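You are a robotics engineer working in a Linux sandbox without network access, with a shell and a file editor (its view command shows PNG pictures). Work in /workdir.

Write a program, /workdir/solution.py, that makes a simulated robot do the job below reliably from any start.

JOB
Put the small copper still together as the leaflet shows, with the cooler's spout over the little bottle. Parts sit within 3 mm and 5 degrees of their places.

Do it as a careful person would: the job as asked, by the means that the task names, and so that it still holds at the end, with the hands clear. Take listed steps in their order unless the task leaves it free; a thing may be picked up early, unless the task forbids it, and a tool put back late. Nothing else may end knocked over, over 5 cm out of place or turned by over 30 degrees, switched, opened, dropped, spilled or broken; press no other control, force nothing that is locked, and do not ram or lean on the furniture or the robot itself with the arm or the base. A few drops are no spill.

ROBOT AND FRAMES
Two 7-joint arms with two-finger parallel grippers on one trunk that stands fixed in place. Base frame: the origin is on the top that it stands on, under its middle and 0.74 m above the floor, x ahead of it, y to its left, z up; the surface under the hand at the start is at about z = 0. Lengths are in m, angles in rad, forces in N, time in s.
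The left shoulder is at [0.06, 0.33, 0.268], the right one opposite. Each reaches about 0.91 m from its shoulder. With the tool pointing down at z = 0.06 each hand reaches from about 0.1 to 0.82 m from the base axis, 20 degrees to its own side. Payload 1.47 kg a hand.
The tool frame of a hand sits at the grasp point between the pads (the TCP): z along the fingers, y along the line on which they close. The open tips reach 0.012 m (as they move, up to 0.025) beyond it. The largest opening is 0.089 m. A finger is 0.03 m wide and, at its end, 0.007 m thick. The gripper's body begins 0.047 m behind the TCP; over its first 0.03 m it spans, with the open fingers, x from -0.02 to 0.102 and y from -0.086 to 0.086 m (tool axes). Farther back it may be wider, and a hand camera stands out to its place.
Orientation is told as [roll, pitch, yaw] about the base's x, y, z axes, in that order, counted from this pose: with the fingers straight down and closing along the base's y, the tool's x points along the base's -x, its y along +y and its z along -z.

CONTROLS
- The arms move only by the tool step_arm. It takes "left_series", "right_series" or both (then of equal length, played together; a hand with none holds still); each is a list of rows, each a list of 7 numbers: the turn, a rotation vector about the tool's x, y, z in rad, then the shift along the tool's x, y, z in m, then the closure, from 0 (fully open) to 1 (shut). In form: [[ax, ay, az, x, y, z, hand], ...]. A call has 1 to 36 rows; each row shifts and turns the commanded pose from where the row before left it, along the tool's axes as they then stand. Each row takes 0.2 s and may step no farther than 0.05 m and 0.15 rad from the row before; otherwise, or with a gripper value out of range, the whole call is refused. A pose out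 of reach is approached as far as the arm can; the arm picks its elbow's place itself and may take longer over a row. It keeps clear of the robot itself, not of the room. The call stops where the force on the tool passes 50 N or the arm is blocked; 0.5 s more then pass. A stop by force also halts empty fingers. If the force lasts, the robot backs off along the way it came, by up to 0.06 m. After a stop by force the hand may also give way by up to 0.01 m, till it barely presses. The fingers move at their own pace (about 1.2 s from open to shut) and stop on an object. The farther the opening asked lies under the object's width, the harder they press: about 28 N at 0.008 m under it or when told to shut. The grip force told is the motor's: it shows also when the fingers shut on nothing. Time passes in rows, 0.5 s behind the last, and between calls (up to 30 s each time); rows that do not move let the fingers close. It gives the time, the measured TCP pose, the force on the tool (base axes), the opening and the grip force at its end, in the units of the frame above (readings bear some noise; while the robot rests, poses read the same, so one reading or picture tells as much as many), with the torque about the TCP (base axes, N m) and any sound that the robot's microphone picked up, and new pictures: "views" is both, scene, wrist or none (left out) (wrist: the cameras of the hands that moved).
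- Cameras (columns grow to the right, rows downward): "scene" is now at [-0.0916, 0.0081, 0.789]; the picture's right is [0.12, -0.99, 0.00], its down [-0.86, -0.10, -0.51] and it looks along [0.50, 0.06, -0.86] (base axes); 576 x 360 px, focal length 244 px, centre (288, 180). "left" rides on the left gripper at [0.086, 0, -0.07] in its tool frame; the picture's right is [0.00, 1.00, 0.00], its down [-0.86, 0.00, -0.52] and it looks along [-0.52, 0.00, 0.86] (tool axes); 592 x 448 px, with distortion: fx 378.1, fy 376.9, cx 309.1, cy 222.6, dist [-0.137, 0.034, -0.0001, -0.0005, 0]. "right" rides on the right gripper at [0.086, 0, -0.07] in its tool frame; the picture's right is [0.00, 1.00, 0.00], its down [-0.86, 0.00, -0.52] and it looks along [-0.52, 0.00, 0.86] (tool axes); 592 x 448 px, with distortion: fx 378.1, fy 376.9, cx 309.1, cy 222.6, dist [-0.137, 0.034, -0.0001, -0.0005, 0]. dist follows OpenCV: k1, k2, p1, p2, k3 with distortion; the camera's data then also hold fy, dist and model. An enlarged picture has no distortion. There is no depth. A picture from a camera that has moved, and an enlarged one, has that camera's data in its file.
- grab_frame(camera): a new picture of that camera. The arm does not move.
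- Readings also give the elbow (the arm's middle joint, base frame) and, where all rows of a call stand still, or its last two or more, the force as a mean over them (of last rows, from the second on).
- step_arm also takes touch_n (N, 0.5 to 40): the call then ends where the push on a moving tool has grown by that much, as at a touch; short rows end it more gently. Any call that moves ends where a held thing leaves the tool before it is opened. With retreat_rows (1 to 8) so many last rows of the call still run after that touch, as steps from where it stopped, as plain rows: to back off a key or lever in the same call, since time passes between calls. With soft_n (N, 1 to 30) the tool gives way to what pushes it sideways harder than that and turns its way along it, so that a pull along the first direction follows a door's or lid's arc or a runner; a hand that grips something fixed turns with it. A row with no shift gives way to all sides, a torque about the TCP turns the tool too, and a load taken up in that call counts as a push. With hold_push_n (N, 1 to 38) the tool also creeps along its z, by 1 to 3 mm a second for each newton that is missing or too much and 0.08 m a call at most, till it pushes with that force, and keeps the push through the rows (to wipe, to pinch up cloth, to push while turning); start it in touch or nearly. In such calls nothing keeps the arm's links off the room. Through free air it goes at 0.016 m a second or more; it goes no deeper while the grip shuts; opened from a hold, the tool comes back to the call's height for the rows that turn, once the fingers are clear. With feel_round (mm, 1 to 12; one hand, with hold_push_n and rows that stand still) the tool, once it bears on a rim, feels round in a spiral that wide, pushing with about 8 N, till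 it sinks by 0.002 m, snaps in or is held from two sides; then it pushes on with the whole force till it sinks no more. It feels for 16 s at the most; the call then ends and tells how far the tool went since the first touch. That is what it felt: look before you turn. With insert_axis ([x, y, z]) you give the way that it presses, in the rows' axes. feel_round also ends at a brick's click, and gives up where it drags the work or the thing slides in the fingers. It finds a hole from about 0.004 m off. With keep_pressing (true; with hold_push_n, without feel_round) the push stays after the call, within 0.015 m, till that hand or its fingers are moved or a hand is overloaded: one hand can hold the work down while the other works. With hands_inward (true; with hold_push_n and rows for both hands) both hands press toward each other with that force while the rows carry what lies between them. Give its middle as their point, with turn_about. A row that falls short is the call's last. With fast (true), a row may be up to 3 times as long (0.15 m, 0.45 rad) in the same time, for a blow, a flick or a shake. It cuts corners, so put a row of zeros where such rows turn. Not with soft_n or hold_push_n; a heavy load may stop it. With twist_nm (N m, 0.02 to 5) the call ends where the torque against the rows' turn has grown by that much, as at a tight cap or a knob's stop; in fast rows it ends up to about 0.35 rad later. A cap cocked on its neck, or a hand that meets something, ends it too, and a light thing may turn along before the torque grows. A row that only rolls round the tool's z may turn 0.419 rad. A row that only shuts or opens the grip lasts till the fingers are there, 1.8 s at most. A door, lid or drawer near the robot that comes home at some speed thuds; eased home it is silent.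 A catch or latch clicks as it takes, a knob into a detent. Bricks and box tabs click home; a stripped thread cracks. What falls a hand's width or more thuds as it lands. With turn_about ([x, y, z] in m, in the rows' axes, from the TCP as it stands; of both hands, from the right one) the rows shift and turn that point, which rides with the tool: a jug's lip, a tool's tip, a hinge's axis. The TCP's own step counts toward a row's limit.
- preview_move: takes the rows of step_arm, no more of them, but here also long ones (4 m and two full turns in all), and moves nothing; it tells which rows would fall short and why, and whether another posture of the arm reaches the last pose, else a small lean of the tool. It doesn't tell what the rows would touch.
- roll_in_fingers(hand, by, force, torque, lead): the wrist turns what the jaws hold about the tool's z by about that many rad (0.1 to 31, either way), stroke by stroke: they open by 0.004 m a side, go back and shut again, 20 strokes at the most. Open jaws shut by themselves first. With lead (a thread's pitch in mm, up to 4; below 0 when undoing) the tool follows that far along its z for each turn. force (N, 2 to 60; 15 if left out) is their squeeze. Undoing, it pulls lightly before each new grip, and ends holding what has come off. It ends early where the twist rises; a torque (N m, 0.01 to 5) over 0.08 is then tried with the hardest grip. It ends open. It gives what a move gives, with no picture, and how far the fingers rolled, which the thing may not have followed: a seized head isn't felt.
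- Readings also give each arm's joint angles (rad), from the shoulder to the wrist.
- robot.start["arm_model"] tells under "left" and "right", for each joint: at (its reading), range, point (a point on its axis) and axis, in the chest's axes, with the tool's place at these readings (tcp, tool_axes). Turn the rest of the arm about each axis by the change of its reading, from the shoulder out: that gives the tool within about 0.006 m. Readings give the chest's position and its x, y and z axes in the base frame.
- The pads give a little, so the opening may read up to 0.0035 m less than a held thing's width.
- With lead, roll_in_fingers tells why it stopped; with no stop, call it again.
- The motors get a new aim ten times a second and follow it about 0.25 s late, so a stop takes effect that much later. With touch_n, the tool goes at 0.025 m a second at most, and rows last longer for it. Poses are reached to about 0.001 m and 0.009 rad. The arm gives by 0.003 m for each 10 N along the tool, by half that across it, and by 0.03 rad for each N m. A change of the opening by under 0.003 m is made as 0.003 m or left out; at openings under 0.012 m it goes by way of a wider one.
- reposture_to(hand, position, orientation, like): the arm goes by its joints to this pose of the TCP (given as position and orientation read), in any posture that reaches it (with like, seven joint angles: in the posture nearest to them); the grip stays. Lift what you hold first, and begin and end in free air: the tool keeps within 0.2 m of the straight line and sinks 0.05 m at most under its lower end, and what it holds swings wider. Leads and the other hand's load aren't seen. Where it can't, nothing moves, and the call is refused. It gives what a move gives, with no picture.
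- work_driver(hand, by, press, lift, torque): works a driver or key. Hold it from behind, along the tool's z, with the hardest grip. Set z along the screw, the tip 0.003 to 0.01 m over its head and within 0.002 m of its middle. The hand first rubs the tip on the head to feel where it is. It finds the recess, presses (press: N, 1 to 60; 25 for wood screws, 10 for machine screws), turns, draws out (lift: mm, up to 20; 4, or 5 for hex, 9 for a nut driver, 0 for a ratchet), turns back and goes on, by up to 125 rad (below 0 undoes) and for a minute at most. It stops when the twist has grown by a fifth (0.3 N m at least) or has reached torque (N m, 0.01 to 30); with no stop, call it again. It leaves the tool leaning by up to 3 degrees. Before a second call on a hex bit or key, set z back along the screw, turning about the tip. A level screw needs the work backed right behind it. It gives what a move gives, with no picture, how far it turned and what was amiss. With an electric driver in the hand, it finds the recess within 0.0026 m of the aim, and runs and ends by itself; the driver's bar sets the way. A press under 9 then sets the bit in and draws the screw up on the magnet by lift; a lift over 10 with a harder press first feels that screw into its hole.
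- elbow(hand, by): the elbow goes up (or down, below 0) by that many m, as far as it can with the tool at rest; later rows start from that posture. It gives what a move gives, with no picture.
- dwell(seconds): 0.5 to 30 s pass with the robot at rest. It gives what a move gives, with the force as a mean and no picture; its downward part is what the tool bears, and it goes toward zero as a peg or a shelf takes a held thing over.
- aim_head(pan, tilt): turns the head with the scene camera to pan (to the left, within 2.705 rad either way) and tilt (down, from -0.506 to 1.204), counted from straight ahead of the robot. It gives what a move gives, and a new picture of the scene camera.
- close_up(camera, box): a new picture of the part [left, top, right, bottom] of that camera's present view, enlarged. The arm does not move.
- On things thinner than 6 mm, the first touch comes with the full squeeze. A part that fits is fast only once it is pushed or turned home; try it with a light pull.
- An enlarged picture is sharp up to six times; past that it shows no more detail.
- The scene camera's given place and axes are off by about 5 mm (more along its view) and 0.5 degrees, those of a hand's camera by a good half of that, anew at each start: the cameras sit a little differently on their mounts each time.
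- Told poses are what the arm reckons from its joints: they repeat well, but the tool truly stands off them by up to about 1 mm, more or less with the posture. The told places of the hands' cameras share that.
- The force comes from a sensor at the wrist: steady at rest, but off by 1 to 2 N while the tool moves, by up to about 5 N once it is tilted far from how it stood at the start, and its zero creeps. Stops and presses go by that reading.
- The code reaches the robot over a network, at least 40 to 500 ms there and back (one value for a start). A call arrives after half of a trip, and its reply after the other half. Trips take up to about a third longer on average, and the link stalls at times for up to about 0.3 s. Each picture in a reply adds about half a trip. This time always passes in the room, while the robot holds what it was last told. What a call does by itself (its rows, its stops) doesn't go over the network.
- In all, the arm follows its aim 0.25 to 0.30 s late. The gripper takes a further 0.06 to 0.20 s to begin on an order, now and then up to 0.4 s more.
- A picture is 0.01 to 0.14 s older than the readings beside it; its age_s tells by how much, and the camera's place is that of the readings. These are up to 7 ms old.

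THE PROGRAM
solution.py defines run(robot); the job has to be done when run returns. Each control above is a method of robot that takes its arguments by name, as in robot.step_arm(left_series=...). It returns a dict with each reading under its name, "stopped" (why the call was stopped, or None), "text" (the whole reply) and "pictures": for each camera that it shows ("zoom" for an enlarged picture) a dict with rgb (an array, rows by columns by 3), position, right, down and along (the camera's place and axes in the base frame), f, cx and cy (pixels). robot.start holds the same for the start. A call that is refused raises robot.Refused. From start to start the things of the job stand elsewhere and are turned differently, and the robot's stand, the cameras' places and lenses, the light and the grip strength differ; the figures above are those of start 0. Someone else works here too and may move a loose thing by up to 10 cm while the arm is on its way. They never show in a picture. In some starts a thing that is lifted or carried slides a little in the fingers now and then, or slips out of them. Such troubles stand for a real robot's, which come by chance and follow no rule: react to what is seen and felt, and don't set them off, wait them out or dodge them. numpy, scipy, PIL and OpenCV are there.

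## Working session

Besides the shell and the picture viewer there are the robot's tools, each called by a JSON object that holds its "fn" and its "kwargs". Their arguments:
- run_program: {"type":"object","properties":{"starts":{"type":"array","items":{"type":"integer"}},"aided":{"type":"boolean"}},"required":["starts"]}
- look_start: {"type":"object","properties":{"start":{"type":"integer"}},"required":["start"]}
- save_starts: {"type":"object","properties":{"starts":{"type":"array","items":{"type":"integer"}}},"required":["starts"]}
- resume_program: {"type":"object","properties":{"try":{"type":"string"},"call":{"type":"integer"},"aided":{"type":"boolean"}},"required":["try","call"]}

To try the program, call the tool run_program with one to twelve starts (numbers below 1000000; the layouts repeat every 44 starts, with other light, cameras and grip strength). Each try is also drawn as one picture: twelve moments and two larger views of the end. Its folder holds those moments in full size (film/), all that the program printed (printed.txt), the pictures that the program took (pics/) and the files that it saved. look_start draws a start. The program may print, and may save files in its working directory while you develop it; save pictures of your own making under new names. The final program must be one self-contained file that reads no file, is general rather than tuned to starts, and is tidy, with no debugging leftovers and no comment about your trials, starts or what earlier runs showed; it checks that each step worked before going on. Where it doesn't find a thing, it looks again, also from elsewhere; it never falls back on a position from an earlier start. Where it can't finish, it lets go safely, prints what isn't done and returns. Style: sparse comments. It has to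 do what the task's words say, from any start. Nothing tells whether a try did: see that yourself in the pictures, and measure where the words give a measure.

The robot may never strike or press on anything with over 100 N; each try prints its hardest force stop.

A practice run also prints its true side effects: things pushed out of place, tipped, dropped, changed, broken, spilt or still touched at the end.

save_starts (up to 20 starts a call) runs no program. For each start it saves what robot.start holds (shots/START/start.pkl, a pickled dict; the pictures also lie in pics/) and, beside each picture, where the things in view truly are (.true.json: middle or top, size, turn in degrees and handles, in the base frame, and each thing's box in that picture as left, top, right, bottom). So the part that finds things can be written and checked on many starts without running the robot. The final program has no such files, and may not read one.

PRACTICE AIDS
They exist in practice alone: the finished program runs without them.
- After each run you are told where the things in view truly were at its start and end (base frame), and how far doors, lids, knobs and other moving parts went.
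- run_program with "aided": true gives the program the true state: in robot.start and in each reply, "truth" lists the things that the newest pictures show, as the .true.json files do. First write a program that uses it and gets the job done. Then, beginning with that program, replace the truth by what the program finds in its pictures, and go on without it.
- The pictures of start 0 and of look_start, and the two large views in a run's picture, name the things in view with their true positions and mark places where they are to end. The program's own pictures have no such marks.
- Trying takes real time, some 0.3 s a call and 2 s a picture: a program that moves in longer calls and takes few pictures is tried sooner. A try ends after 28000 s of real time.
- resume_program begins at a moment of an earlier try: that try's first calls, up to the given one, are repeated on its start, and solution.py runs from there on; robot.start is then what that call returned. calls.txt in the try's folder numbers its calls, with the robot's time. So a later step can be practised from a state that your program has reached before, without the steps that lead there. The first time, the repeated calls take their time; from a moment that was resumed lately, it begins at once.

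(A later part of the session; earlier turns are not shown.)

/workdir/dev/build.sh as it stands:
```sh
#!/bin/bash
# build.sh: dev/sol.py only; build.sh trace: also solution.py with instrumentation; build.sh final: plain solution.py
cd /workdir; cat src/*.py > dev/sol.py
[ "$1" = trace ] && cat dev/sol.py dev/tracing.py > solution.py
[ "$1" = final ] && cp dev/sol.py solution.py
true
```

```bash
cd /workdir && grep -n "" runs/027_start45/log.txt | cut -c1-250 | sed -n '300,470p' | grep -vE "grip|^[0-9]+: *[0-9]+ +[0-9]+ +go . [12] "
```

```text
301:1593 286     go l 100  (416 241 108) lean 45 to 90 cam 90 off [0.  0.2 1.1] mm [ 0.1 -0.   0.1] deg F [-0.1 -0.5  0.5] w57.1 
302:1597 288   gauge #86 head sup 0.59 in tool [-0.1  0.1  1.4] mm [-0.9  0.3 -0.9] deg  |err [ 1.8  0.4 -0.2] tilt 90 yaw -179.0
305:1616 292       STOP step_arm stopped in row 4 (left hand): TOUCH
306:1616 292     go l 73 {'touch_n': 4} (415 242 0) lean 45 to 89 cam 89 off [-0.4 -0.4 53.7] mm [ 0.1 -0.   0.1] deg F [ 0.3 -0.3  1.3] w57.1 SHORT
309:1637 296     go l 32  (280 550 400) lean 0 to -180 cam -94 off [ 0.8 -0.8 -0.3] mm [ 0.   0.2 -0.1] deg F [ 0.4 -0.3  1. ] w78.0 
310:1637 296     reposture left [-0.5 -0.5 -0.2  2.  -0.1  1.6 -2.3]
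311:1640 298   refine #88 head sup 0.61 0.43 (422.2 256.2 41.1) tilt 89.8 to -91 moved [ 7.3 -0.5  0.6] mm [-0.2 -0.  -0.6] deg  |err [0.8 0.2 0.2] tilt 90 yaw 179.0
312:1640 298 PUT head True misfit inf lost
313:1647 300     go l 14  (300 204 419) lean 14 to 90 cam -90 off [-0.7 -0.  -1.6] mm [0.3 0.1 0.1] deg F [ 0.3 -0.1  0.9] w78.0 
314:1655 302     go l 16  (396 -44 361) lean 14 to 172 cam -8 off [-1.4 -1.2  1. ] mm [-0.5 -0.  -0.4] deg F [0.1 0.  1.1] w78.0 
315:1662 304     go l 16  (330 -102 361) lean 14 to 90 cam -90 off [ 1.1  0.2 -0.4] mm [0.5 0.3 0.3] deg F [0.2 0.2 1.1] w78.0 
316:1669 306     go l 17  (263 -35 361) lean 14 to -0 cam 180 off [0.1 0.2 0.2] mm [-0.2  0.  -0.1] deg F [0.3 0.1 1.1] w78.0 
317:1677 308     go l 20  (280 550 400) lean 0 to -180 cam -94 off [-0.  -0.2  0. ] mm [ 0.3 -0.   0.1] deg F [0.2 0.1 0.7] w78.0 
318:1677 308     reposture left [-0.6 -0.5 -0.1  2.  -0.1  1.6 -2.3]
319:1684 310     go r 14  (300 -227 419) lean 14 to -90 cam 90 off [ 0.3  0.1 -0.1] mm [0.2 0.  0.2] deg F [-0.1 -0.7 -0.6] w77.1 
320:1691 312     go r 16  (396 -25 361) lean 14 to -172 cam 8 off [ 0.8 -0.5 -0.3] mm [-0.4  0.  -0.1] deg F [-0.5 -0.5 -0.2] w77.1 
321:1698 314     go r 16  (330 32 361) lean 14 to -90 cam 90 off [-0.  -0.3 -0.1] mm [ 0.3 -0.  -0.2] deg F [-0.2 -0.5 -0.4] w77.1 
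322:1705 316     go r 17  (263 -35 361) lean 14 to -0 cam 180 off [0.5 0.1 0.4] mm [ 0.   0.1 -0.2] deg F [-0.1 -0.8 -0.3] w77.1 
323:1712 318     go r 19  (280 -550 400) lean 0 to -180 cam 94 off [ 2.9 -0.3  0. ] mm [-0.3 -0.3  0.2] deg F [-0.2 -0.5  0. ] w77.1 
324:1712 318     reposture right [-0.4 -0.6 -0.3  2.  -0.1  1.6 -2.3]
325:1714 319 search ['head'] views [90, 91, 92, 93, 94, 95, 96, 97, 98]
326:1724 319   found head (421.9 256.2 41.9) tilt 90.7 to -91 score 0.86  |err [0.5 0.2 0.4] tilt 90 yaw 179.0
327:1724 319 stock STAND 0.57 1.9 pipe 0.93 cool 1.00 bott 1.18 colu 0.88 | undone 4
328:1740 319 PLAN head 15s l w58 c5.3 pick (421 220 49) lean 16 to -95 cam -90 place (362 33 218) lean 75 to 75 cam -105
330:1747 321     go l 20  (420 200 122) lean 16 to -95 cam -90 off [-0.8  0.4 -0.6] mm [ 0.1  0.2 -0.4] deg F [ 0.1 -0.1  1. ] w66.1 
331:1749 322   refine #99 head sup 0.56 0.39 (421.9 255.8 41.8) tilt 90.1 to -91 moved [ 0.1 -0.4 -0.1] mm [-0.6  0.  -0.5] deg  |err [ 0.2 -0.2  0.7] tilt 90 yaw 179.0
337:1787 329     go l 68  (362 33 273) lean 75 to 75 cam -105 off [-0.8 -0.2  0.2] mm [-0.2  0.2 -0.1] deg F [-0.2 -0.5  0.4] w57.1 
338:1792 331   gauge #100 head sup 0.62 in tool [ 0.6 -0.2  0.6] mm [-0.   0.2 -0. ] deg  |err [0.3 0.3 1.1] tilt 1 yaw 156.0
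339:1792 331   seat [ 0.2 -0.1  0. ] mm [0. 0. 0.] deg
342:1804 334       STOP step_arm stopped in row 15 (left hand): TOUCH
343:1804 334     go l 17 {'touch_n': 4} (362 33 212) lean 75 to 75 cam -105 off [ 0.2 -0.3  6.9] mm [ 0.1 -0.2 -0.2] deg F [ 0.  -0.3  1.5] w57.1 SHORT
344:1804 334   lower 0.9 [ 0.2 -0.3  0.9] mm [ 0.1 -0.2 -0.2] deg F [ 0.  -0.3  1.5]
347:1819 338     go l 19  (280 550 400) lean 0 to -180 cam -94 off [ 0.2  0.6 -1. ] mm [0.1 0.1 0.2] deg F [0.3 0.1 1. ] w78.0 
348:1820 339   refine #102 head sup 0.68 0.32 (360.0 24.1 182.3) tilt 0.0 to 120 moved [-0.7 -0.7 -0.8] mm [-0.1  0.2 -0. ] deg  |err [-0.   0.1  0.3] tilt 0 yaw 156.0
349:1820 339 PUT head True misfit 0.36 [-0.2 -1.1  0. ] mm [ 0.  -0.  -0.2] deg
350:1822 340 stock STAND 0.57 1.9 pipe 0.95 cool 1.00 bott 1.18 head 0.72 | undone 3
351:1934 340 PLAN bottle 112s l w28 c9.0 pick (209 -291 34) lean 14 to 38 cam 178 place (407 227 46) lean 15 to 45 cam -135 STAGING bottle
353:1944 342     go l 31  (224 -279 107) lean 14 to 38 cam 178 off [-2.9 -1.3  3. ] mm [ 0.   0.1 -0.1] deg F [ 0.4 -0.1  0.9] w36.0 
354:1945 343   refine #105 bottle sup 0.77 0.66 (230.3 -294.4 17.3) tilt 96.3 to 179 moved [-0.8 -0.7  1.2] mm [ 0.1 -2.6 -1.1] deg  |err [ 0.5 -0.   0. ] tilt 90 yaw 88.0
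360:1995 351     go l 96  (407 227 101) lean 15 to 45 cam -135 off [ 0.3 -0.3  0. ] mm [0.  0.1 0.2] deg F [ 0.  -0.3  0.7] w27.5 
361:1999 353   gauge #106 bottle sup 0.44 in tool [-0.6  0.3  2.6] mm [ 0.1  6.6 -0.4] deg  |err [0.  0.  0.8] tilt 84 yaw 137.0
364:2016 356       STOP step_arm stopped in row 36 (left hand): TOUCH
365:2016 356     go l 68 {'touch_n': 4} (406 225 0) lean 8 to 45 cam -135 off [-0.4 -0.2 47.4] mm [0. 0. 0.] deg F [0.4 0.4 1.1] w27.5 SHORT
368:2028 360     go l 20  (280 550 400) lean 0 to -180 cam -94 off [ 0.6 -0.4  1.4] mm [ 0.2  0.1 -0.1] deg F [ 0.2 -0.2  0.7] w47.6 
369:2028 360     reposture left [-0.6 -0.5 -0.1  2.  -0.1  1.6 -2.3]
370:2031 362   refine #108 bottle sup 0.54 0.54 (418.3 244.2 27.1) tilt 88.8 to -135 moved [-3.2  2.7 -0.1] mm [-0.8  0.8 -0.1] deg  |err [0.1 0.1 1.7] tilt 90 yaw 135.0
371:2031 362 PUT bottle True misfit 112.70 [ 99.1 349.1   3.1] mm [ 62.7 -62.9  -0.1] deg
372:2032 363 stock STAND 0.57 1.9 pipe 0.95 cool 1.01 bott 0.97 head 0.71 | undone 3
373:2043 363 PLAN bottle 11s r w28 c4.5 pick (388 214 43) lean 44 to -135 cam 45 place (309 -94 67) lean 45 to 135 cam 135
375:2055 365     ELBOW miss 375 room 26 [ 193.1 -231.1  515. ] [ 0.5  0.4  0.6  2.1 -2.   0.3  2. ]
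376:2055 365     go r 29  (351 178 97) lean 44 to -135 cam 45 off [-0.2  0.3 -0.2] mm [-0.2 -0.  -0.1] deg F [-0.1 -0.2 -0.6] w36.5 
377:2057 366   refine #111 bottle sup 0.43 0.55 (419.5 243.9 25.4) tilt 89.1 to -135 moved [ 1.2 -0.3 -1.7] mm [ 0.2 -0.2 -0.3] deg  |err [ 1.1 -0.1 -0.1] tilt 90 yaw 135.0
378:2064 367     go r 29  (280 -550 400) lean 0 to -180 cam 94 off [ 1.7 -1.  -1.9] mm [0.1 0.  0.2] deg F [ 0.2 -0.4 -0.8] w36.5 
379:2064 367     reposture right [ 1.  -1.2 -0.7  1.9 -0.8  2.2 -1.4]
380:2068 369 stock STAND 0.57 1.6 pipe 0.94 cool 0.99 bott 0.99 head 0.70 | undone 3
381:2076 369 PLAN bottle 8s l w28 c6.0 pick (389 214 44) lean 29 to -136 cam -135 place (306 -92 66) lean 60 to 135 cam -45
383:2083 371     go l 20  (363 189 110) lean 29 to -136 cam -135 off [ 1.2 -1.4  1.3] mm [ 0.1 -0.2  0.1] deg F [ 0.4 -0.3  1.3] w35.7 
384:2085 372   refine #113 bottle sup 0.64 0.54 (418.4 244.0 26.9) tilt 89.8 to -135 moved [-1.1  0.   1.5] mm [ 0.5 -0.5  0.1] deg  |err [ 0.  -0.1  1. ] tilt 90 yaw 135.0
390:2134 380     ELBOW miss 206 room 60 [ 92.  273.  557.9] [ 0.9  0.   0.3  2.5 -2.6  0.6  2.8]
391:2134 380     go l 88  (306 -92 121) lean 60 to 135 cam -45 off [ 0.4  0.7 -0.1] mm [-0.1  0.1  0.2] deg F [ 0.3 -1.2  0.6] w27.3 
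392:2138 382   gauge #114 bottle sup 0.38 in tool [1.5 0.3 2.3] mm [0.  1.7 0. ] deg  |err [0.7 0.4 1. ] tilt 2 yaw -97.0
393:2138 382   seat [ 0.2 -0.3  0. ] mm [0. 0. 0.] deg
396:2153 385       STOP step_arm stopped in row 15 (left hand): TOUCH
397:2153 385     go l 17 {'touch_n': 4} (306 -91 61) lean 58 to 135 cam -45 off [ 1.2 -0.7  7.4] mm [0.3 0.4 0.2] deg F [-0.1 -1.1  1.9] w27.3 SHORT
398:2153 385   lower 1.4 [ 1.2 -0.7  1.4] mm [0.3 0.4 0.2] deg F [-0.1 -1.1  1.9]
401:2169 388   TRAVEL FAILED left (280 550 400) lean 0 to -180 cam -94 [ 0.9 -0.1  0.3  2.7 -2.5  0.6  2.8]
402:2191 389     go l 8 {'touch_n': 8} (261 -46 420) lean 58 to 135 cam -45 off [-0.9  0.8  0.2] mm [-0.  0.  0.] deg F [ 0.2 -1.2  1. ] w48.4 
403:2191 389     REPOSTURE left [-0.2 -0.9  0.7  2.2 -2.1 -0.8  2.5]
404:2202 391   refine #116 bottle sup 0.62 0.51 (319.6 -104.9 26.3) tilt 0.1 to 105 moved [-0.7  0.6  1. ] mm [-0.3 -0.4  0. ] deg  |err [-0.4  1.1  2.3] tilt 0 yaw -97.0
405:2202 391 PUT bottle False misfit 0.77 [ 0.4 -0.1  2.3] mm [-0.1  0.  90.2] deg
406:2204 392 stock STAND 0.55 1.9 pipe 0.93 cool 0.99 bott 1.14 head 0.69 | undone 2
407:2212 392 PLAN cooler 8s r w54 c1.5 pick (335 -319 73) lean 0 to 114 cam -49 place (377 -105 183) lean 0 to -180 cam 180
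409:2220 394     go r 25  (335 -319 148) lean 0 to 114 cam -49 off [-0.8 -0.4 -0.7] mm [-0.2  0.2  0.1] deg F [ 0.  -0.4  0. ] w62.3 
410:2222 395   refine #119 cooler sup 0.40 0.44 (336.3 -319.5 12.0) tilt 0.0 to -172 moved [ 0.9 -0.8 -0. ] mm [ 0.   0.  -0.6] deg  |err [0.7 0.  0.1] tilt 0 yaw 40.0
416:2254 402     go r 44  (377 -105 238) lean 0 to -180 cam 180 off [-0.7 -0.9  0.1] mm [ 0.2  0.1 -0.1] deg F [ 0.  -0.6 -2.5] w54.8 
417:2258 404   gauge #120 cooler sup 0.38 in tool [-0.8 -0.  -0.4] mm [ 0.1  0.  -0.7] deg  |err [ 0.3 -0.8  0.6] tilt 0 yaw -90.0
418:2258 404   seat [-0.  -0.4  0. ] mm [0. 0. 0.] deg
421:2272 407       STOP step_arm stopped in row 15 (right hand): TOUCH
422:2272 407     go r 17 {'touch_n': 4} (377 -105 177) lean 0 to -117 cam 179 off [-0.1  0.3  6.9] mm [-0.4  0.2  0.2] deg F [-0.3 -0.3 -2.2] w54.8 SHORT
423:2272 407   lower 0.9 [-0.1  0.3  0.9] mm [-0.4  0.2  0.2] deg F [-0.3 -0.3 -2.2]
426:2291 412     go r 41  (280 -550 400) lean 0 to -180 cam 94 off [ 0.   0.1 -0.4] mm [-0.2  0.2  0.1] deg F [-0.3 -0.4 -0.4] w73.9 
427:2293 413   refine #122 cooler sup 0.34 0.60 (379.9 -104.3 122.0) tilt 0.0 to -11 moved [ 2.9  1.1 -0.9] mm [ 0.4 -0.2  0.9] deg  |err [2.7 0.4 0.1] tilt 0 yaw -90.0
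428:2293 413 PUT cooler False misfit 0.86 [2.5 0.6 0. ] mm [0.  0.  1.1] deg
429:2296 414 stock STAND 0.58 2.2 pipe 0.95 cool 0.89 bott 1.13 head 0.70 | undone 2
430:2296 414 INSPECT
431:2303 416     go l 27  (397 93 391) lean 9 to 72 cam 72 off [-0.1 -0.2 -0.3] mm [-0.1  0.   0. ] deg F [0.4 0.1 0.7] w48.4 
432:2313 418     go l 27  (280 550 400) lean 0 to -180 cam -94 off [-0.   0.6  0.8] mm [0.1 0.2 0.2] deg F [0.3 0.3 0.7] w48.4 
433:2321 419     go r 27  (397 -163 391) lean 9 to -72 cam -72 off [ 0.  -0.1  0.1] mm [0.1 0.  0.3] deg F [-0.2 -0.2 -0.7] w73.9 
434:2331 421     go r 27  (280 -550 400) lean 0 to -180 cam 94 off [-1.5 -0.   0.9] mm [ 0.  -0.1 -0.3] deg F [-0.1 -0.6 -0.7] w73.9 
435:2331 421   refine #125 boiler sup 0.43 0.61 0.41 (360.3 25.0 70.0) tilt 0.0 to -108 moved [0.3 0.4 0. ] mm [0. 0. 0.] deg  |err [ 0.3  0.  -0.2] tilt 0 yaw 94.0
436:2332 421   refine #125 column sup 0.26 0.37 0.40 (360.8 25.0 142.0) tilt 0.0 to 158 moved [ 0.3 -0.   0. ] mm [ 0. -0. -0.] deg  |err [ 0.8 -0.   0. ] tilt 0 yaw 149.0
437:2332 421   refine #125 head sup 0.41 0.56 0.39 (360.6 24.5 182.3) tilt 0.0 to -165 moved [0.6 0.5 0. ] mm [0. 0. 0.] deg  |err [0.6 0.5 0.3] tilt 0 yaw 156.0
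438:2333 421   refine #125 bottle sup 0.56 0.00 0.50 (320.8 -105.4 24.0) tilt 0.0 to 168 moved [ 1.2 -0.4 -2.3] mm [ 0.1  0.  -0. ] deg  |err [0.8 0.6 0. ] tilt 0 yaw -97.0
439:2334 421   refine #125 cooler sup 0.61 0.59 0.42 (379.4 -104.7 122.0) tilt 0.0 to -51 moved [-0.6 -0.4  0. ] mm [ 0.   0.  -0.7] deg  |err [2.1 0.2 0.1] tilt 0 yaw -90.0
440:2334 421 MISFITS 0.21 0.15 0.06 0.22 0.24 0.55 0.67 105.98
441:2341 421 PLAN pipe 7s r w18 c1.1 pick (440 -285 113) lean 0 to 90 cam -90 place (369 -40 302) lean 0 to 98 cam -82
443:2351 423     go r 29  (440 -285 188) lean 0 to 90 cam -90 off [-0.5  0.8 -0.7] mm [-0.3 -0.   0.3] deg F [ 0.  -0.8 -0.7] w25.5 
444:2353 424   refine #128 pipe sup 0.37 0.66 (441.0 -284.0 102.2) tilt 90.1 to 90 moved [1.1 0.8 1.7] mm [-0.1  0.5  0. ] deg  |err [0.7 0.9 1.7] tilt 0 yaw -90.0
450:2374 430     go r 32  (369 -40 362) lean 0 to 98 cam -82 off [0.7 0.  0.4] mm [-0.1  0.1 -0.3] deg F [-0.1 -0.5 -1.1] w17.7 
451:2381 432   gauge #129 pipe sup 0.49 in tool [ 1.  -1.   1.4] mm [ 0.6 -0.1 -0.3] deg  |err [0.9 0.3 1.8] tilt 0 yaw -83.0
452:2381 432   seat [ 0.5 -0.1  0. ] mm [0.  0.  0.3] deg
455:2394 435       STOP step_arm stopped in row 15 (right hand): TOUCH
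456:2394 435     go r 17 {'touch_n': 4} (368 -39 298) lean 1 to 18 cam -82 off [0.4 0.2 6.9] mm [-0.1 -0.1 -0.2] deg F [ 0.3 -0.2 -0.1] w17.7 SHORT
457:2394 435   lower 0.9 [0.4 0.2 0.9] mm [-0.1 -0.1 -0.2] deg F [ 0.3 -0.2 -0.1]
460:2408 439     go r 28  (280 -550 400) lean 0 to -180 cam 94 off [-0.3  0.2 -1.3] mm [ 0.  -0.1  0.2] deg F [ 0.2 -0.2 -0.5] w38.3 
461:2408 439     reposture right [ 0.5 -0.9 -0.7  2.  -0.5  1.8 -1.8]
462:2412 441   refine #131 pipe sup 0.44 0.62 (369.1 -39.9 291.7) tilt 90.1 to 97 moved [-0.5 -0.1  0.4] mm [ 0.   0.  -0.2] deg  |err [1.2 1.1 1.2] tilt 0 yaw -83.0
463:2412 441 PUT pipe True misfit 0.47 [0.4 0.  1.3] mm [-0.1 -0.  -0.1] deg
464:2413 442 stock STAND 0.57 2.2 pipe 0.80 cool 0.89 bott 1.15 head 0.75 | undone 0
465:2413 442 INSPECT
466:2424 444     go l 27  (397 93 391) lean 9 to 72 cam 72 off [-0.7 -0.6  0.5] mm [-0.3  0.2 -0.2] deg F [0.5 0.3 0.7] w48.4 
467:2432 446     go l 27  (280 550 400) lean 0 to -180 cam -94 off [-1.5  0.3  2.3] mm [ 0.4 -0.1  0.2] deg F [ 0.7 -0.2  0.8] w48.4 
468:2441 447     go r 27  (397 -163 391) lean 9 to -72 cam -72 off [ 0.9 -0.1  0. ] mm [0.1 0.1 0. ] deg F [-0.2 -0.4 -0.3] w38.3 
469:2451 449     go r 27  (280 -550 400) lean 0 to -180 cam 94 off [-1.1 -0.1 -0.4] mm [-0.1 -0.2 -0.1] deg F [-0.2 -0.2 -0.4] w38.3 
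470:2452 449   refine #134 boiler sup 0.43 0.61 0.43 (360.2 25.0 70.0) tilt 0.0 to -99 moved [-0.2  0.   0. ] mm [0. 0. 0.] deg  |err [ 0.2  0.  -0.2] tilt 0 yaw 94.0
```

```bash
cd /workdir && grep -H "ELBOW" runs/02*/log.txt | cut -c1-170; echo; grep -c " go . [0-9][0-9]" runs/02*/log.txt | awk -F: '{s+=$2} END {print s}'; cat dev/state.py; cat dev/plan4.py
```

```text
runs/020_start12/log.txt: 478  91     ELBOW miss 151 room 60 [  48.  -193.1  532.1] [-1.1 -0.4  1.8  1.5  0.2  1.3  0.6]
runs/020_start12/log.txt:1028 222     ELBOW miss 151 room 60 [  46.9 -193.3  532. ] [-1.1 -0.4  1.8  1.5  0.2  1.3  0.6]
runs/020_start21/log.txt: 298  46     ELBOW miss 188 room 60 [ -46.2 -123.1  453.9] [-0.9 -0.8  2.   1.9  1.3  0.8  1.4]
runs/020_start21/log.txt: 514 106     ELBOW miss 73 room 60 [-121.1  193.   459.9] [-0.4 -0.9  1.6  2.2  0.9  1.2  0.7]
runs/020_start21/log.txt: 649 125     ELBOW miss 376 room 60 [157.  189.1 512. ] [ 0.8  0.5  0.6  1.9 -0.4  0.9  1.7]
runs/020_start3/log.txt: 435  85     ELBOW miss 351 room 60 [ 164. -200.  515.] [ 0.7  0.4  0.6  2.  -0.4  0.5  2.2]
runs/020_start3/log.txt: 597 125     ELBOW miss 37 room 60 [-73.9 149.  463. ] [-0.7 -0.8  1.7  2.1  1.   0.9 -0.3]
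runs/020_start3/log.txt: 762 165     ELBOW miss 22 room 60 [ -39.9 -581.   392.9] [-2.1  1.3  2.5  1.9 -0.8  2.2 -1.4]
runs/021_start13/log.txt: 569 108     ELBOW miss 152 room 60 [  50.  -193.1  531.9] [-1.1 -0.4  1.9  1.5  0.2  1.3  0.6]
runs/021_start13/log.txt: 680 137     ELBOW miss 41 room 60 [-149.2  165.9  402. ] [-0.5 -1.2  1.2  2.4  1.   1.5  0.8]
runs/021_start13/log.txt: 959 204     ELBOW miss 21 room 60 [ -50.  -569.9  406. ] [-2.1  1.2  2.5  1.9 -0.8  2.2 -1.4]
runs/021_start13/log.txt:1442 311     ELBOW miss 154 room 60 [  48.9 -192.1  531.2] [-1.1 -0.4  1.9  1.5  0.2  1.3  0.6]
runs/021_start13/log.txt:1522 326     ELBOW miss 29 room 60 [-207.1  199.   256.9] [-0.3 -1.6  1.6  2.7  1.3  0.6  0.3]
runs/021_start14/log.txt: 642 144     ELBOW miss 20 room 60 [  39.2 -238.1  550. ] [-0.8 -0.3  1.5  1.7  0.1  1.2  0.6]
runs/021_start14/log.txt: 776 178     ELBOW miss 26 room 60 [  39.  -235.1  549. ] [-0.8 -0.3  1.5  1.7  0.1  1.3  0.6]
runs/021_start14/log.txt: 798 184     ELBOW miss 22 room 60 [ -38.1 -581.2  394. ] [-2.1  1.3  2.5  1.9 -0.8  2.2 -1.4]
runs/021_start17/log.txt: 275  33     ELBOW miss 22 room 60 [ -37.  -164.3  495.2] [-0.8 -0.7  1.6  2.3  0.8  1.   1.1]
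runs/021_start17/log.txt: 335  46     ELBOW miss 329 room 60 [ 109.1 -202.   531.9] [1.1 0.3 0.2 2.1 0.1 0.6 2.5]
runs/021_start17/log.txt: 521 105     ELBOW miss 46 room 60 [-54.1 130.  456.1] [-0.8 -0.8  1.8  1.7  0.8  1.3  0.5]
runs/021_start17/log.txt: 840 195     ELBOW miss 24 room 60 [-43.8 109.9 440.3] [-0.9 -0.9  1.9  1.8  1.   0.9 -0.4]
runs/021_start17/log.txt: 857 201     ELBOW miss 71 room 60 [-81.1 166.8 472.9] [-0.6 -0.8  1.8  2.2  0.7  0.8  0.7]
runs/021_start20/log.txt:  79  17     ELBOW miss 25 room 60 [  36.1 -238.1  550.1] [-0.7 -0.3  1.5  1.7  0.1  1.2  0.6]
runs/021_start20/log.txt: 268  26     ELBOW miss 43 room 60 [-125.9 -181.   447.2] [-0.5 -0.9  1.5  2.2  1.   1.3  0.1]
runs/021_start20/log.txt: 624 122     ELBOW miss 236 room 60 [-107.   180.9  464.1] [-0.5 -0.8  1.7  2.2  1.2  1.   1.9]
runs/021_start22/log.txt:1367 294     ELBOW miss 56 room 60 [  84.  -622.2  318.9] [-1.6  1.6  2.7  1.8 -1.   2.7 -1. ]
runs/021_start23/log.txt:  71  17     ELBOW miss 23 room 60 [  24.1 -223.1  544.1] [-0.8 -0.4  1.5  1.7  0.2  1.3  0.6]
runs/021_start23/log.txt:  96  23     ELBOW miss 22 room 60 [ -36.9 -580.9  396. ] [-2.1  1.3  2.5  1.9 -0.8  2.2 -1.4]
runs/021_start23/log.txt: 474  91     ELBOW miss 23 room 60 [ -37.  -580.   397.1] [-2.1  1.3  2.5  1.9 -0.8  2.2 -1.4]
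runs/021_start23/log.txt: 742 178     ELBOW miss 20 room 60 [  39.  -239.   551.1] [-0.8 -0.3  1.5  1.7  0.1  1.2  0.6]
runs/021_start23/log.txt: 762 184     ELBOW miss 22 room 60 [ -39.1 -580.1  395.1] [-2.1  1.3  2.5  1.9 -0.8  2.2 -1.4]
runs/021_start23/log.txt: 899 198     ELBOW miss 28 room 60 [  33.1 -232.2  548. ] [-0.8 -0.3  1.5  1.7  0.2  1.3  0.6]
runs/021_start23/log.txt:1177 239     ELBOW miss 23 room 60 [  40.1 -238.2  549.9] [-0.8 -0.3  1.5  1.7  0.1  1.2  0.6]
runs/021_start7/log.txt: 843 190     ELBOW miss 101 room 60 [-110.8  159.   441. ] [-0.6 -1.   1.4  2.2  1.   1.4  1.5]
runs/021_start9/log.txt: 210  26     ELBOW miss 34 room 60 [-33.9 -84.  405.8] [-1.  -1.   1.8  1.5  1.   1.4  1.1]
runs/022_start13/log.txt:  72  18     ELBOW miss 160 room 60 [  47.  -186.   528.1] [-1.1 -0.4  1.9  1.5  0.3  1.3  0.6]
runs/022_start13/log.txt:  92  24     ELBOW miss 21 room 60 [ -61.8 -556.1  418.1] [-2.2  1.2  2.5  1.9 -0.8  2.1 -1.5]
runs/022_start13/log.txt: 850 164     ELBOW miss 40 room 60 [-149.1  169.   406.1] [-0.5 -1.1  1.2  2.4  1.   1.5  0.8]
runs/022_start23/log.txt:  83  23     ELBOW miss 21 room 60 [ -36.9 -582.   393.1] [-2.1  1.3  2.5  1.9 -0.8  2.2 -1.4]
runs/022_start23/log.txt: 487  93     ELBOW miss 25 room 60 [  35.  -232.1  548. ] [-0.8 -0.3  1.5  1.7  0.2  1.3  0.6]
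runs/022_start23/log.txt: 801 164     ELBOW miss 130 room 60 [-63.1 158.8 478. ] [-0.7 -0.7  1.8  1.9  0.8  1.2  0.9]
runs/022_start26/log.txt: 647 114     ELBOW miss 405 room 60 [254.  333.1 494.1] [ 0.1  0.5 -0.5  2.3  0.8  1.7 -3.1]
runs/022_start26/log.txt: 997 185     ELBOW miss 36 room 60 [-70.9 131.8 448. ] [-0.8 -0.9  1.8  2.1  0.9  0.9  0.5]
runs/022_start27/log.txt: 592 107     ELBOW miss 296 room 60 [-53. 383. 538.] [ 0.8 -0.5  0.9  3.   0.2  0.2  1.1]
runs/022_start29/log.txt: 268  28     ELBOW miss 39 room 60 [ -95.8 -151.   448.1] [-0.6 -0.9  1.5  2.2  1.   1.3  0.7]
runs/022_start29/log.txt: 662 137     ELBOW miss 31 room 60 [-72. 132. 447.] [-0.8 -0.9  1.8  2.1  0.9  0.9  0.5]
runs/022_start30/log.txt: 290  26     ELBOW miss 158 room 60 [-116.1  159.9  437.9] [-0.6 -1.   1.4  2.3  1.   1.3  1.1]
runs/022_start30/log.txt: 382  46     ELBOW miss 328 room 60 [ 141.9 -184.1  514.1] [ 0.9  0.4  0.4  2.  -0.2  0.3  2.3]
runs/022_start30/log.txt: 737 127     ELBOW miss 52 room 60 [-58.8 134.9 459. ] [-0.8 -0.8  1.9  1.9  1.   0.9 -0.3]
runs/022_start31/log.txt: 433  74     ELBOW miss 37 room 60 [ 84.9 620.9 323. ] [-1.6  1.5  2.7  1.8 -1.   2.7 -1. ]
runs/022_start31/log.txt: 483  79     ELBOW miss 352 room 60 [ 148.  -184.9  513.1] [ 0.9  0.4  0.5  1.9 -0.4  0.7  2.5]
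runs/022_start31/log.txt: 890 178     ELBOW miss 104 room 60 [-67.9 131.1 449.1] [-0.8 -0.9  1.6  1.9  0.9  1.3  1.6]
runs/023_start27/log.txt: 565 107     ELBOW miss 274 room 60 [-53.9 405.  531.9] [ 0.9 -0.6  0.8  3.   0.2  0.2  1.1]
runs/023_start32/log.txt: 536 108     ELBOW miss 25 room 60 [-166.   144.4  321.8] [-0.5 -1.5  1.1  2.6  1.1  1.7  1.2]
runs/023_start33/log.txt: 693 144     ELBOW miss 423 room 60 [ -9.1 426.  540.9] [ 1.3 -0.5  1.   2.9 -0.4  0.9  2.6]
runs/023_start33/log.txt:1060 252     ELBOW miss 26 room 60 [  76.1 -176.   522. ] [-1.3 -0.5  1.5  2.4  0.8  1.5  2.9]
runs/023_start35/log.txt: 264  27     ELBOW miss 46 room 60 [-164.   152.1  349.9] [-0.5 -1.4  1.2  2.6  1.1  1.6  0.5]
runs/023_start35/log.txt: 579 129     ELBOW miss 337 room 60 [113.1 244.1 548.2] [ 0.7  0.2  0.6  2.3 -0.3  0.5  0.5]
runs/023_start35/log.txt: 762 187     ELBOW miss 21 room 60 [ -34.9 -580.9  397.1] [-2.1  1.3  2.5  1.9 -0.8  2.2 -1.4]
runs/023_start35/log.txt: 853 202     ELBOW miss 21 room 60 [  35.1 -231.9  548.1] [-0.8 -0.3  1.5  1.7  0.2  1.3  0.6]
runs/023_start36/log.txt: 806 195     ELBOW miss 64 room 60 [-66.9 155.9 473. ] [-0.7 -0.7  1.9  2.   1.   0.9 -0.7]
runs/023_start44/log.txt: 564 102     ELBOW miss 115 room 60 [ -42.9 -107.   435.8] [-0.9 -0.9  2.   1.7  1.3  0.8  1.4]
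runs/023_start44/log.txt: 829 201     ELBOW miss 22 room 60 [ 153.  -301.1  549. ] [-0.2  0.2  1.3  1.8 -0.2  1.3  1.6]
runs/023_start45/log.txt: 671 110     ELBOW miss 382 room 60 [114.9 230.  543.1] [ 0.8  0.2  0.7  2.3 -1.1  0.5  2. ]
runs/023_start45/log.txt: 795 139     ELBOW miss 200 room 60 [286.  500.8 360. ] [-0.8  1.2  1.1  2.1 -2.4 -0.9  0.8]
runs/023_start45/log.txt:1164 227     ELBOW miss 49 room 60 [-149.   124.   314.9] [-0.7 -1.6  0.6  2.3  0.7  2.4  2.9]
runs/023_start45/log.txt:1224 235     ELBOW miss 339 room 60 [160.2 -60.8 189.1] [-1.9 -2.   0.2  2.3 -0.1  2.8  1.1]
runs/023_start45/log.txt:1397 278     ELBOW miss 50 room 60 [-149.2  122.1  313. ] [-0.7 -1.6  0.6  2.3  0.7  2.4  2.9]
runs/023_start45/log.txt:1445 286     ELBOW miss 342 room 60 [163.9 -62.  190.1] [-1.9 -2.   0.2  2.3 -0.1  2.8  1. ]
runs/023_start45/log.txt:1452 288     ELBOW miss 41 room 60 [ 326.1 -253.9  377. ] [-2.8 -1.3  0.6  1.9  0.9  2.3  2.7]
runs/023_start45/log.txt:1597 329     ELBOW miss 50 room 60 [-148.1  121.9  317.1] [-0.7 -1.6  0.6  2.3  0.7  2.5  2.9]
runs/023_start45/log.txt:1641 337     ELBOW miss 342 room 60 [164.1 -62.6 188.9] [-1.9 -2.   0.2  2.3 -0.1  2.8  1. ]
runs/023_start45/log.txt:1647 339     ELBOW miss 41 room 60 [ 326.  -253.9  378. ] [-2.8 -1.3  0.6  1.9  0.9  2.3  2.7]
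runs/023_start45/log.txt:1782 380     ELBOW miss 50 room 60 [-149.9  123.8  312.9] [-0.7 -1.6  0.6  2.3  0.7  2.4  2.9]
runs/023_start45/log.txt:1826 388     ELBOW miss 343 room 60 [163.  -61.9 190. ] [-1.9 -2.   0.2  2.3 -0.1  2.7  1. ]
runs/023_start45/log.txt:1834 390     ELBOW miss 24 room 60 [ 332.  -266.   370.1] [-2.8 -1.4  0.6  1.9  0.9  2.4  2.7]
runs/024_start13/log.txt: 975 180     ELBOW miss 59 room 60 [-148.   171.1  408.9] [-0.5 -1.1  1.2  2.4  1.   1.5  0.9]
runs/024_start31/log.txt: 354  47     ELBOW miss 343 room 60 [ 113.2 -180.1  519.9] [ 1.2  0.4  0.2  1.9 -0.3  0.6  2.5]
runs/024_start31/log.txt: 940 157     ELBOW miss 374 room 60 [158.  181.9 507.1] [ 0.8  0.5  0.6  1.9 -0.5  0.8  1.7]
runs/024_start33/log.txt: 579 114     ELBOW miss 372 room 60 [-88.  377.9 522.1] [ 0.6 -0.5  2.   2.7 -0.3  1.2  2.9]
runs/024_start35/log.txt:  94  24     ELBOW miss 22 room 60 [ -35.  -581.1  397.9] [-2.1  1.3  2.5  1.9 -0.8  2.2 -1.4]
runs/024_start35/log.txt: 263  27     ELBOW miss 49 room 60 [-163.   149.9  348.9] [-0.5 -1.4  1.2  2.6  1.1  1.6  0.5]
runs/024_start36/log.txt: 291  27     ELBOW miss 358 room 60 [  47.9 -288.1  563. ] [ 0.3 -0.1  1.   2.4  0.1  0.8  1.7]
runs/024_start45/log.txt: 517  90     ELBOW miss 232 room 60 [ 178.  -138.   463.1] [ 0.9  0.7  0.4  1.4 -0.3  1.1  2.3]
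runs/024_start45/log.txt:1067 211     ELBOW miss 230 room 60 [ 195.  -141.1  455.1] [ 0.8  0.7  0.6  1.4 -0.4  1.1  1.6]
runs/024_start45/log.txt:1656 372     ELBOW miss 61 room 60 [ -62.  -100.9  413.9] [-0.9 -1.   1.8  2.   1.7  1.1  1.6]
runs/024_start54/log.txt: 442  78     ELBOW miss 41 room 60 [ -53.  -134.1  462.2] [-0.8 -0.8  1.9  1.9  1.1  0.9 -0.9]
runs/024_start54/log.txt: 902 161     ELBOW miss 300 room 60 [157.1 155.1 487.9] [ 0.9  0.6  0.5  1.7 -0.4  0.8  1.7]
runs/024_start65/log.txt: 365  48     ELBOW miss 354 room 60 [ 158.  -180.9  505.9] [ 0.9  0.5  0.5  1.9 -0.3  0.3  2.4]
runs/024_start65/log.txt: 684 119     ELBOW miss 378 room 60 [ 45.9 289.  562.1] [ 0.3 -0.1  1.   2.5  0.2  0.6  1.2]
runs/024_start65/log.txt:1205 200     ELBOW miss 387 room 60 [152.1 218.  528. ] [ 0.6  0.4  0.8  2.1 -0.6  0.7  1.8]
runs/027_start45/log.txt:1162 223     ELBOW miss 324 room 60 [124.  221.9 537.9] [ 0.7  0.3  0.8  2.3 -1.1  0.6  2. ]
runs/027_start45/log.txt:2055 365     ELBOW miss 375 room 26 [ 193.1 -231.1  515. ] [ 0.5  0.4  0.6  2.1 -2.   0.3  2. ]
runs/027_start45/log.txt:2134 380     ELBOW miss 206 room 60 [ 92.  273.  557.9] [ 0.9  0.   0.3  2.5 -2.6  0.6  2.8]

3040
import sys; sys.path.insert(0,'dev')
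from see import *
import time
class Fake:
    class Refused(Exception): pass
    def __init__(s,start): s.start=start
    def preview_move(s,**k): return dict(text='every row is in reach')
def job_at(r,n):
    D=views_of(r); d=D[n]; st=int(r.split(':')[1])%44
    start=pickle.load(open('/workdir/shots/%d/start.pkl'%(st if st<40 else 0),'rb'))
    job=Job(Fake(start)); job.rig.state.update(d['s']); job.rig.mount.update(D[-1]['mount'])
    w=job.world; w.stand=d['stand']; w.board=d.get('board',d['stand']); w.poses={BY[k]:v for k,v in d['poses'].items()}; w.find_leaflet(D[0]['view'])
    for h,a in job.rig.arms.items():
        if apart(job.rig.tool(h),PARKING[h])[0]<.02: job.rig.state[h+'_joint angles']=a.solve(PARKING[h][None],HOME,10)[0][0]
    return job,D
import sys; sys.path.insert(0,'dev')
from state import *
def _t(T): return '(%.0f %.0f %.0f) lean %.0f to %.0f cam %.0f'%(*T[:3,3]*1e3,np.degrees(angle_between(T[:3,2],-UP)),np.degrees(heading(-T[:3,2])),np.degrees(heading(T[:3,0])))
job,D=job_at(sys.argv[1],int(sys.argv[2])); part=BY[sys.argv[3]]; P=job.planner
o=Planner.rehearse; t0=time.time()
def reh(s,tr):
    r=o(s,tr); pick=s.world.poses[tr.part]@tr.grasp
    print('%3.0f'%(time.time()-t0),tr.hand[0],'w%.0f c%.1f'%(tr.width*1e3,tr.cost),_t(pick),'->',_t(tr.goal@tr.grasp),'OK' if r[0] is not None else 'PLACE' if r[1] else 'PICK',flush=True); return r
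Planner.rehearse=reh
oc=Planner.choose
def ch(s,part,goals,*a,**k):
    print('%3.0f'%(time.time()-t0),'choose',len(goals)); return oc(s,part,goals,*a,**k)
Planner.choose=ch
r=P.plan(part); print(bool(r),time.time()-t0)
```

```bash
cd /workdir && for f in runs/02[0-4]*/log.txt; do awk -v f=$f '/PLAN/{p=$0} /ELBOW miss [1-4][0-9][0-9] /{e=$0; getline; print substr(f,6,12), substr(p,11,125); print "         ", substr(e,14,100), "|", substr($0,14,60)}' $f; done | grep -v 023_start45 | cut -c1-190 | head -90
```

```text
020_start12/ LAN boiler 5s l w53 c1.1 pick (406 313 95) lean 0 to -53 cam 30 place (310 174 153) lean 0 to -180 cam 30
          ELBOW miss 151 room 60 [  48.  -193.1  532.1] [-1.1 -0.4  1.8  1.5  0.2  1.3  0.6] | go r 16  (396 124 361) lean 14 to -172 cam 8 off [ 0.9 -0.  
020_start12/ LAN pipe 7s l w18 c1.4 pick (390 -136 112) lean 0 to 90 cam -90 place (319 109 302) lean 0 to 97 cam -83
          ELBOW miss 151 room 60 [  46.9 -193.3  532. ] [-1.1 -0.4  1.8  1.5  0.2  1.3  0.6] | go r 16  (396 124 361) lean 14 to -172 cam 8 off [-0.1  0.5 
020_start21/ LAN drum 20s r w58 c2.7 pick (221 312 55) lean 24 to -93 cam -45 place (356 75 71) lean 30 to 165 cam 165
          ELBOW miss 188 room 60 [ -46.2 -123.1  453.9] [-0.9 -0.8  2.   1.9  1.3  0.8  1.4] | go r 30  (219 281 124) lean 24 to -93 cam -45 off [-3.1 -1. 
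020_start21/ LAN bottle 68s l w28 c6.4 pick (189 -206 31) lean 3 to 157 cam 1 place (520 407 31) lean 3 to -113 cam 91 STAGING bottle
          ELBOW miss 376 room 60 [157.  189.1 512. ] [ 0.8  0.5  0.6  1.9 -0.4  0.9  1.7] | go l 29  (185 -204 106) lean 3 to 157 cam 1 off [-2.1  0.3 -
020_start3/l LAN column 10s r w53 c2.6 pick (218 272 53) lean 19 to -101 cam -35 place (356 122 189) lean 30 to -150 cam -150
          ELBOW miss 351 room 60 [ 164. -200.  515.] [ 0.7  0.4  0.6  2.  -0.4  0.5  2.2] | go r 29  (213 249 124) lean 19 to -101 cam -35 off [-0.1  0.
021_start13/ LAN column 6s l w53 c0.7 pick (475 418 57) lean 0 to -0 cam 23 place (358 175 187) lean 0 to -180 cam 30
          ELBOW miss 152 room 60 [  50.  -193.1  531.9] [-1.1 -0.4  1.9  1.5  0.2  1.3  0.6] | go r 16  (396 125 361) lean 14 to -172 cam 8 off [-0.2 -0.3 
021_start13/ LAN cooler 20s l w54 c7.5 pick (365 -38 61) lean 43 to -111 cam -83 place (365 398 56) lean 75 to 105 cam -75 STAGING cooler
          ELBOW miss 154 room 60 [  48.9 -192.1  531.2] [-1.1 -0.4  1.9  1.5  0.2  1.3  0.6] | go r 16  (396 125 361) lean 14 to -172 cam 8 off [1.1 0.  0.
021_start17/ LAN drum 15s r w58 c1.7 pick (159 239 51) lean 15 to -72 cam -72 place (306 26 75) lean 15 to 180 cam 180
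          ELBOW miss 329 room 60 [ 109.1 -202.   531.9] [1.1 0.3 0.2 2.1 0.1 0.6 2.5] | go r 28  (165 221 123) lean 15 to -72 cam -72 off [ 0.  -1. 
021_start20/ LAN bottle 12s l w28 c1.8 pick (163 -188 47) lean 15 to 78 cam 78 place (267 -6 71) lean 15 to -150 cam -150
          ELBOW miss 236 room 60 [-107.   180.9  464.1] [-0.5 -0.8  1.7  2.2  1.2  1.   1.9] | go l 30  (167 -169 120) lean 15 to 78 cam 78 off [-2.6  0.6 
021_start7/l LAN head 10s l w18 c1.0 pick (263 -43 94) lean 0 to -137 cam 67 place (360 174 265) lean 0 to -180 cam 60
          ELBOW miss 101 room 60 [-110.8  159.   441. ] [-0.6 -1.   1.4  2.2  1.   1.4  1.5] | go l 26  (263 -43 169) lean 0 to -137 cam 67 off [ 0.6  0.3 
022_start13/ 
          ELBOW miss 160 room 60 [  47.  -186.   528.1] [-1.1 -0.4  1.9  1.5  0.3  1.3  0.6] | go r 16  (396 129 361) lean 14 to -172 cam 8 off [-0.1 -0.1 
022_start23/ LAN bottle 17s l w16 c1.7 pick (171 -186 73) lean 0 to -179 cam 3 place (268 -5 97) lean 0 to -180 cam -0
          ELBOW miss 130 room 60 [-63.1 158.8 478. ] [-0.7 -0.7  1.8  1.9  0.8  1.2  0.9] | go l 28  (171 -186 148) lean 0 to -179 cam 3 off [ 0.6 -0.4 
022_start26/ LAN head 36s l w58 c6.7 pick (161 -206 41) lean 24 to 133 cam -173 place (316 262 43) lean 75 to 60 cam -120 STAGING head
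          ELBOW miss 405 room 60 [254.  333.1 494.1] [ 0.1  0.5 -0.5  2.3  0.8  1.7 -3.1] | go l 22  (316 262 73) lean 75 to 60 cam -120 off [ 1.1 -1.2 
022_start27/ LAN head 16s l w58 c9.3 pick (169 -21 39) lean 28 to 137 cam -18 place (356 169 200) lean 90 to -120 cam -120
          ELBOW miss 296 room 60 [-53. 383. 538.] [ 0.8 -0.5  0.9  3.   0.2  0.2  1.1] | go l 25  (143 4 105) lean 28 to 137 cam -18 off [ 0.   0.6 -
022_start30/ LAN burner 26s l w10 c1.7 pick (258 -35 64) lean 0 to -127 cam 45 place (360 76 70) lean 0 to -180 cam 45
          ELBOW miss 158 room 60 [-116.1  159.9  437.9] [-0.6 -1.   1.4  2.3  1.   1.3  1.1] | go l 24  (258 -35 139) lean 0 to -127 cam 45 off [ 1.5  0.6 
022_start30/ LAN drum 26s r w58 c2.7 pick (221 304 56) lean 24 to -96 cam -48 place (356 77 71) lean 30 to 165 cam 165
          ELBOW miss 328 room 60 [ 141.9 -184.1  514.1] [ 0.9  0.4  0.4  2.  -0.2  0.3  2.3] | go r 29  (218 273 124) lean 24 to -96 cam -48 off [-1.2 -0.6
022_start31/ LAN drum 26s r w58 c2.1 pick (215 265 52) lean 13 to -117 cam -50 place (354 76 69) lean 15 to 165 cam 165
          ELBOW miss 352 room 60 [ 148.  -184.9  513.1] [ 0.9  0.4  0.5  1.9 -0.4  0.7  2.5] | go r 29  (207 249 125) lean 13 to -117 cam -50 off [-0.8 -0.
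022_start31/ LAN head 10s l w18 c1.4 pick (250 -152 95) lean 0 to -107 cam 60 place (359 74 265) lean 0 to -180 cam 60
          ELBOW miss 104 room 60 [-67.9 131.1 449.1] [-0.8 -0.9  1.6  1.9  0.9  1.3  1.6] | go l 26  (250 -152 170) lean 0 to -107 cam 60 off [-0.9 -0.1
023_start27/ LAN head 13s l w58 c10.0 pick (166 -18 48) lean 29 to 135 cam -18 place (351 160 200) lean 90 to -120 cam -120
          ELBOW miss 274 room 60 [-53.9 405.  531.9] [ 0.9 -0.6  0.8  3.   0.2  0.2  1.1] | go l 25  (141 7 114) lean 29 to 135 cam -18 off [-0.8  0.4  
023_start33/ LAN head 47s l w58 c7.3 pick (115 109 34) lean 47 to 173 cam 11 place (261 455 50) lean 45 to 75 cam 75 STAGING head
          ELBOW miss 423 room 60 [ -9.1 426.  540.9] [ 1.3 -0.5  1.   2.9 -0.4  0.9  2.6] | go l 25  (60 116 85) lean 47 to 173 cam 11 off [-0.1 -0.5  0
023_start35/ LAN bottle 16s l w28 c1.6 pick (196 -184 47) lean 15 to 117 cam -63 place (316 -5 71) lean 15 to 180 cam -0
          ELBOW miss 337 room 60 [113.1 244.1 548.2] [ 0.7  0.2  0.6  2.3 -0.3  0.5  0.5] | go l 28  (187 -167 120) lean 15 to 117 cam -63 off [ 2.2 -0.
023_start44/ LAN drum 23s r w58 c3.0 pick (221 336 55) lean 24 to -93 cam -48 place (354 75 72) lean 30 to 165 cam 165
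          ELBOW miss 115 room 60 [ -42.9 -107.   435.8] [-0.9 -0.9  2.   1.7  1.3  0.8  1.4] | go r 30  (219 305 123) lean 24 to -93 cam -48 off [-1.5 -0.7
          ELBOW miss 382 room 60 [114.9 230.  543.1] [ 0.8  0.2  0.7  2.3 -1.1  0.5  2. ] | go l 29  (127 -178 103) lean 28 to 133 cam -21 off [ 2.5 -0.
          ELBOW miss 200 room 60 [286.  500.8 360. ] [-0.8  1.2  1.1  2.1 -2.4 -0.9  0.8] | go l 25  (363 38 246) lean 90 to 75 cam -105 off [ 0.7  0.4 
          ELBOW miss 339 room 60 [160.2 -60.8 189.1] [-1.9 -2.   0.2  2.3 -0.1  2.8  1.1] | go r 29  (110 -173 304) lean 14 to -0 cam 180 off [ 1.6 -0. 
          ELBOW miss 342 room 60 [163.9 -62.  190.1] [-1.9 -2.   0.2  2.3 -0.1  2.8  1. ] | go r 29  (110 -173 304) lean 14 to -0 cam 180 off [ 0.4 -0.3
          ELBOW miss 342 room 60 [164.1 -62.6 188.9] [-1.9 -2.   0.2  2.3 -0.1  2.8  1. ] | go r 29  (110 -173 304) lean 14 to -0 cam 180 off [0.9 1.  0
          ELBOW miss 343 room 60 [163.  -61.9 190. ] [-1.9 -2.   0.2  2.3 -0.1  2.7  1. ] | go r 29  (110 -173 304) lean 14 to -0 cam 180 off [-0.4 -0.7
024_start31/ LAN drum 18s r w58 c2.1 pick (214 264 51) lean 15 to -120 cam -56 place (354 76 69) lean 15 to 165 cam 165
          ELBOW miss 343 room 60 [ 113.2 -180.1  519.9] [ 1.2  0.4  0.2  1.9 -0.3  0.6  2.5] | go r 29  (205 248 124) lean 15 to -120 cam -56 off [-0.4 -0.
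024_start31/ LAN bottle 150s l w28 c8.4 pick (199 -225 31) lean 7 to 147 cam -0 place (400 273 43) lean 0 to -0 cam 90 STAGING bottle
          ELBOW miss 374 room 60 [158.  181.9 507.1] [ 0.8  0.5  0.6  1.9 -0.5  0.8  1.7] | go l 29  (191 -220 106) lean 7 to 147 cam -0 off [ 1.1 -0.2 
024_start33/ LAN head 30s l w18 c7.2 pick (71 110 38) lean 63 to 173 cam 30 place (269 425 93) lean 30 to 30 cam 30 STAGING head
          ELBOW miss 372 room 60 [-88.  377.9 522.1] [ 0.6 -0.5  2.   2.7 -0.3  1.2  2.9] | go l 31  (5 119 72) lean 63 to 173 cam 30 off [ 0.1 -1.3  1.
024_start36/ LAN burner 39s r w10 c1.9 pick (202 61 64) lean 0 to -100 cam -30 place (310 75 70) lean 0 to -180 cam -30
          ELBOW miss 358 room 60 [  47.9 -288.1  563. ] [ 0.3 -0.1  1.   2.4  0.1  0.8  1.7] | go r 25  (202 61 139) lean 0 to -100 cam -30 off [-4.2  0.5 
024_start45/ LAN drum 10s r w58 c2.2 pick (267 266 54) lean 0 to 24 cam -52 place (360 25 66) lean 0 to -180 cam -45
          ELBOW miss 232 room 60 [ 178.  -138.   463.1] [ 0.9  0.7  0.4  1.4 -0.3  1.1  2.3] | go r 29  (267 266 129) lean 0 to 24 cam -52 off [ 3.5 -0.5 -
024_start45/ LAN drum 11s r w58 c3.7 pick (268 270 54) lean 0 to -27 cam -7 place (360 25 66) lean 0 to -180 cam -0
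          ELBOW miss 230 room 60 [ 195.  -141.1  455.1] [ 0.8  0.7  0.6  1.4 -0.4  1.1  1.6] | go r 29  (268 270 129) lean 0 to -27 cam -7 off [2.7 0.1 1.8
024_start54/ LAN bottle 138s l w28 c9.4 pick (191 -287 33) lean 10 to 111 cam 3 place (400 271 47) lean 0 to -0 cam 90 STAGING bottle
          ELBOW miss 300 room 60 [157.1 155.1 487.9] [ 0.9  0.6  0.5  1.7 -0.4  0.8  1.7] | go l 30  (187 -276 107) lean 10 to 111 cam 3 off [1.5 0.  1.
024_start65/ LAN drum 19s r w58 c2.7 pick (221 313 56) lean 25 to -96 cam -48 place (357 76 71) lean 30 to 165 cam 165
          ELBOW miss 354 room 60 [ 158.  -180.9  505.9] [ 0.9  0.5  0.5  1.9 -0.3  0.3  2.4] | go r 30  (218 282 124) lean 25 to -96 cam -48 off [ 2.6  0.2
024_start65/ LAN head 16s l w58 c6.0 pick (170 -82 35) lean 7 to 103 cam 0 place (365 82 216) lean 90 to 60 cam 60
          ELBOW miss 378 room 60 [ 45.9 289.  562.1] [ 0.3 -0.1  1.   2.5  0.2  0.6  1.2] | go l 26  (168 -72 110) lean 7 to 103 cam 0 off [ 1.  -0.8  0
024_start65/ LAN bottle 120s l w28 c8.3 pick (185 -202 34) lean 11 to 126 cam 1 place (401 270 47) lean 0 to 180 cam 90 STAGING bottle
          ELBOW miss 387 room 60 [152.1 218.  528. ] [ 0.6  0.4  0.8  2.1 -0.6  0.7  1.8] | go l 29  (177 -191 107) lean 11 to 126 cam 1 off [-2.7  0.1 
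```

```bash
cd /workdir && bash dev/build.sh trace && python3 -c "import ast;ast.parse(open('solution.py').read())" && cp -r src /tmp/src_028
```

```text
(no output)
```

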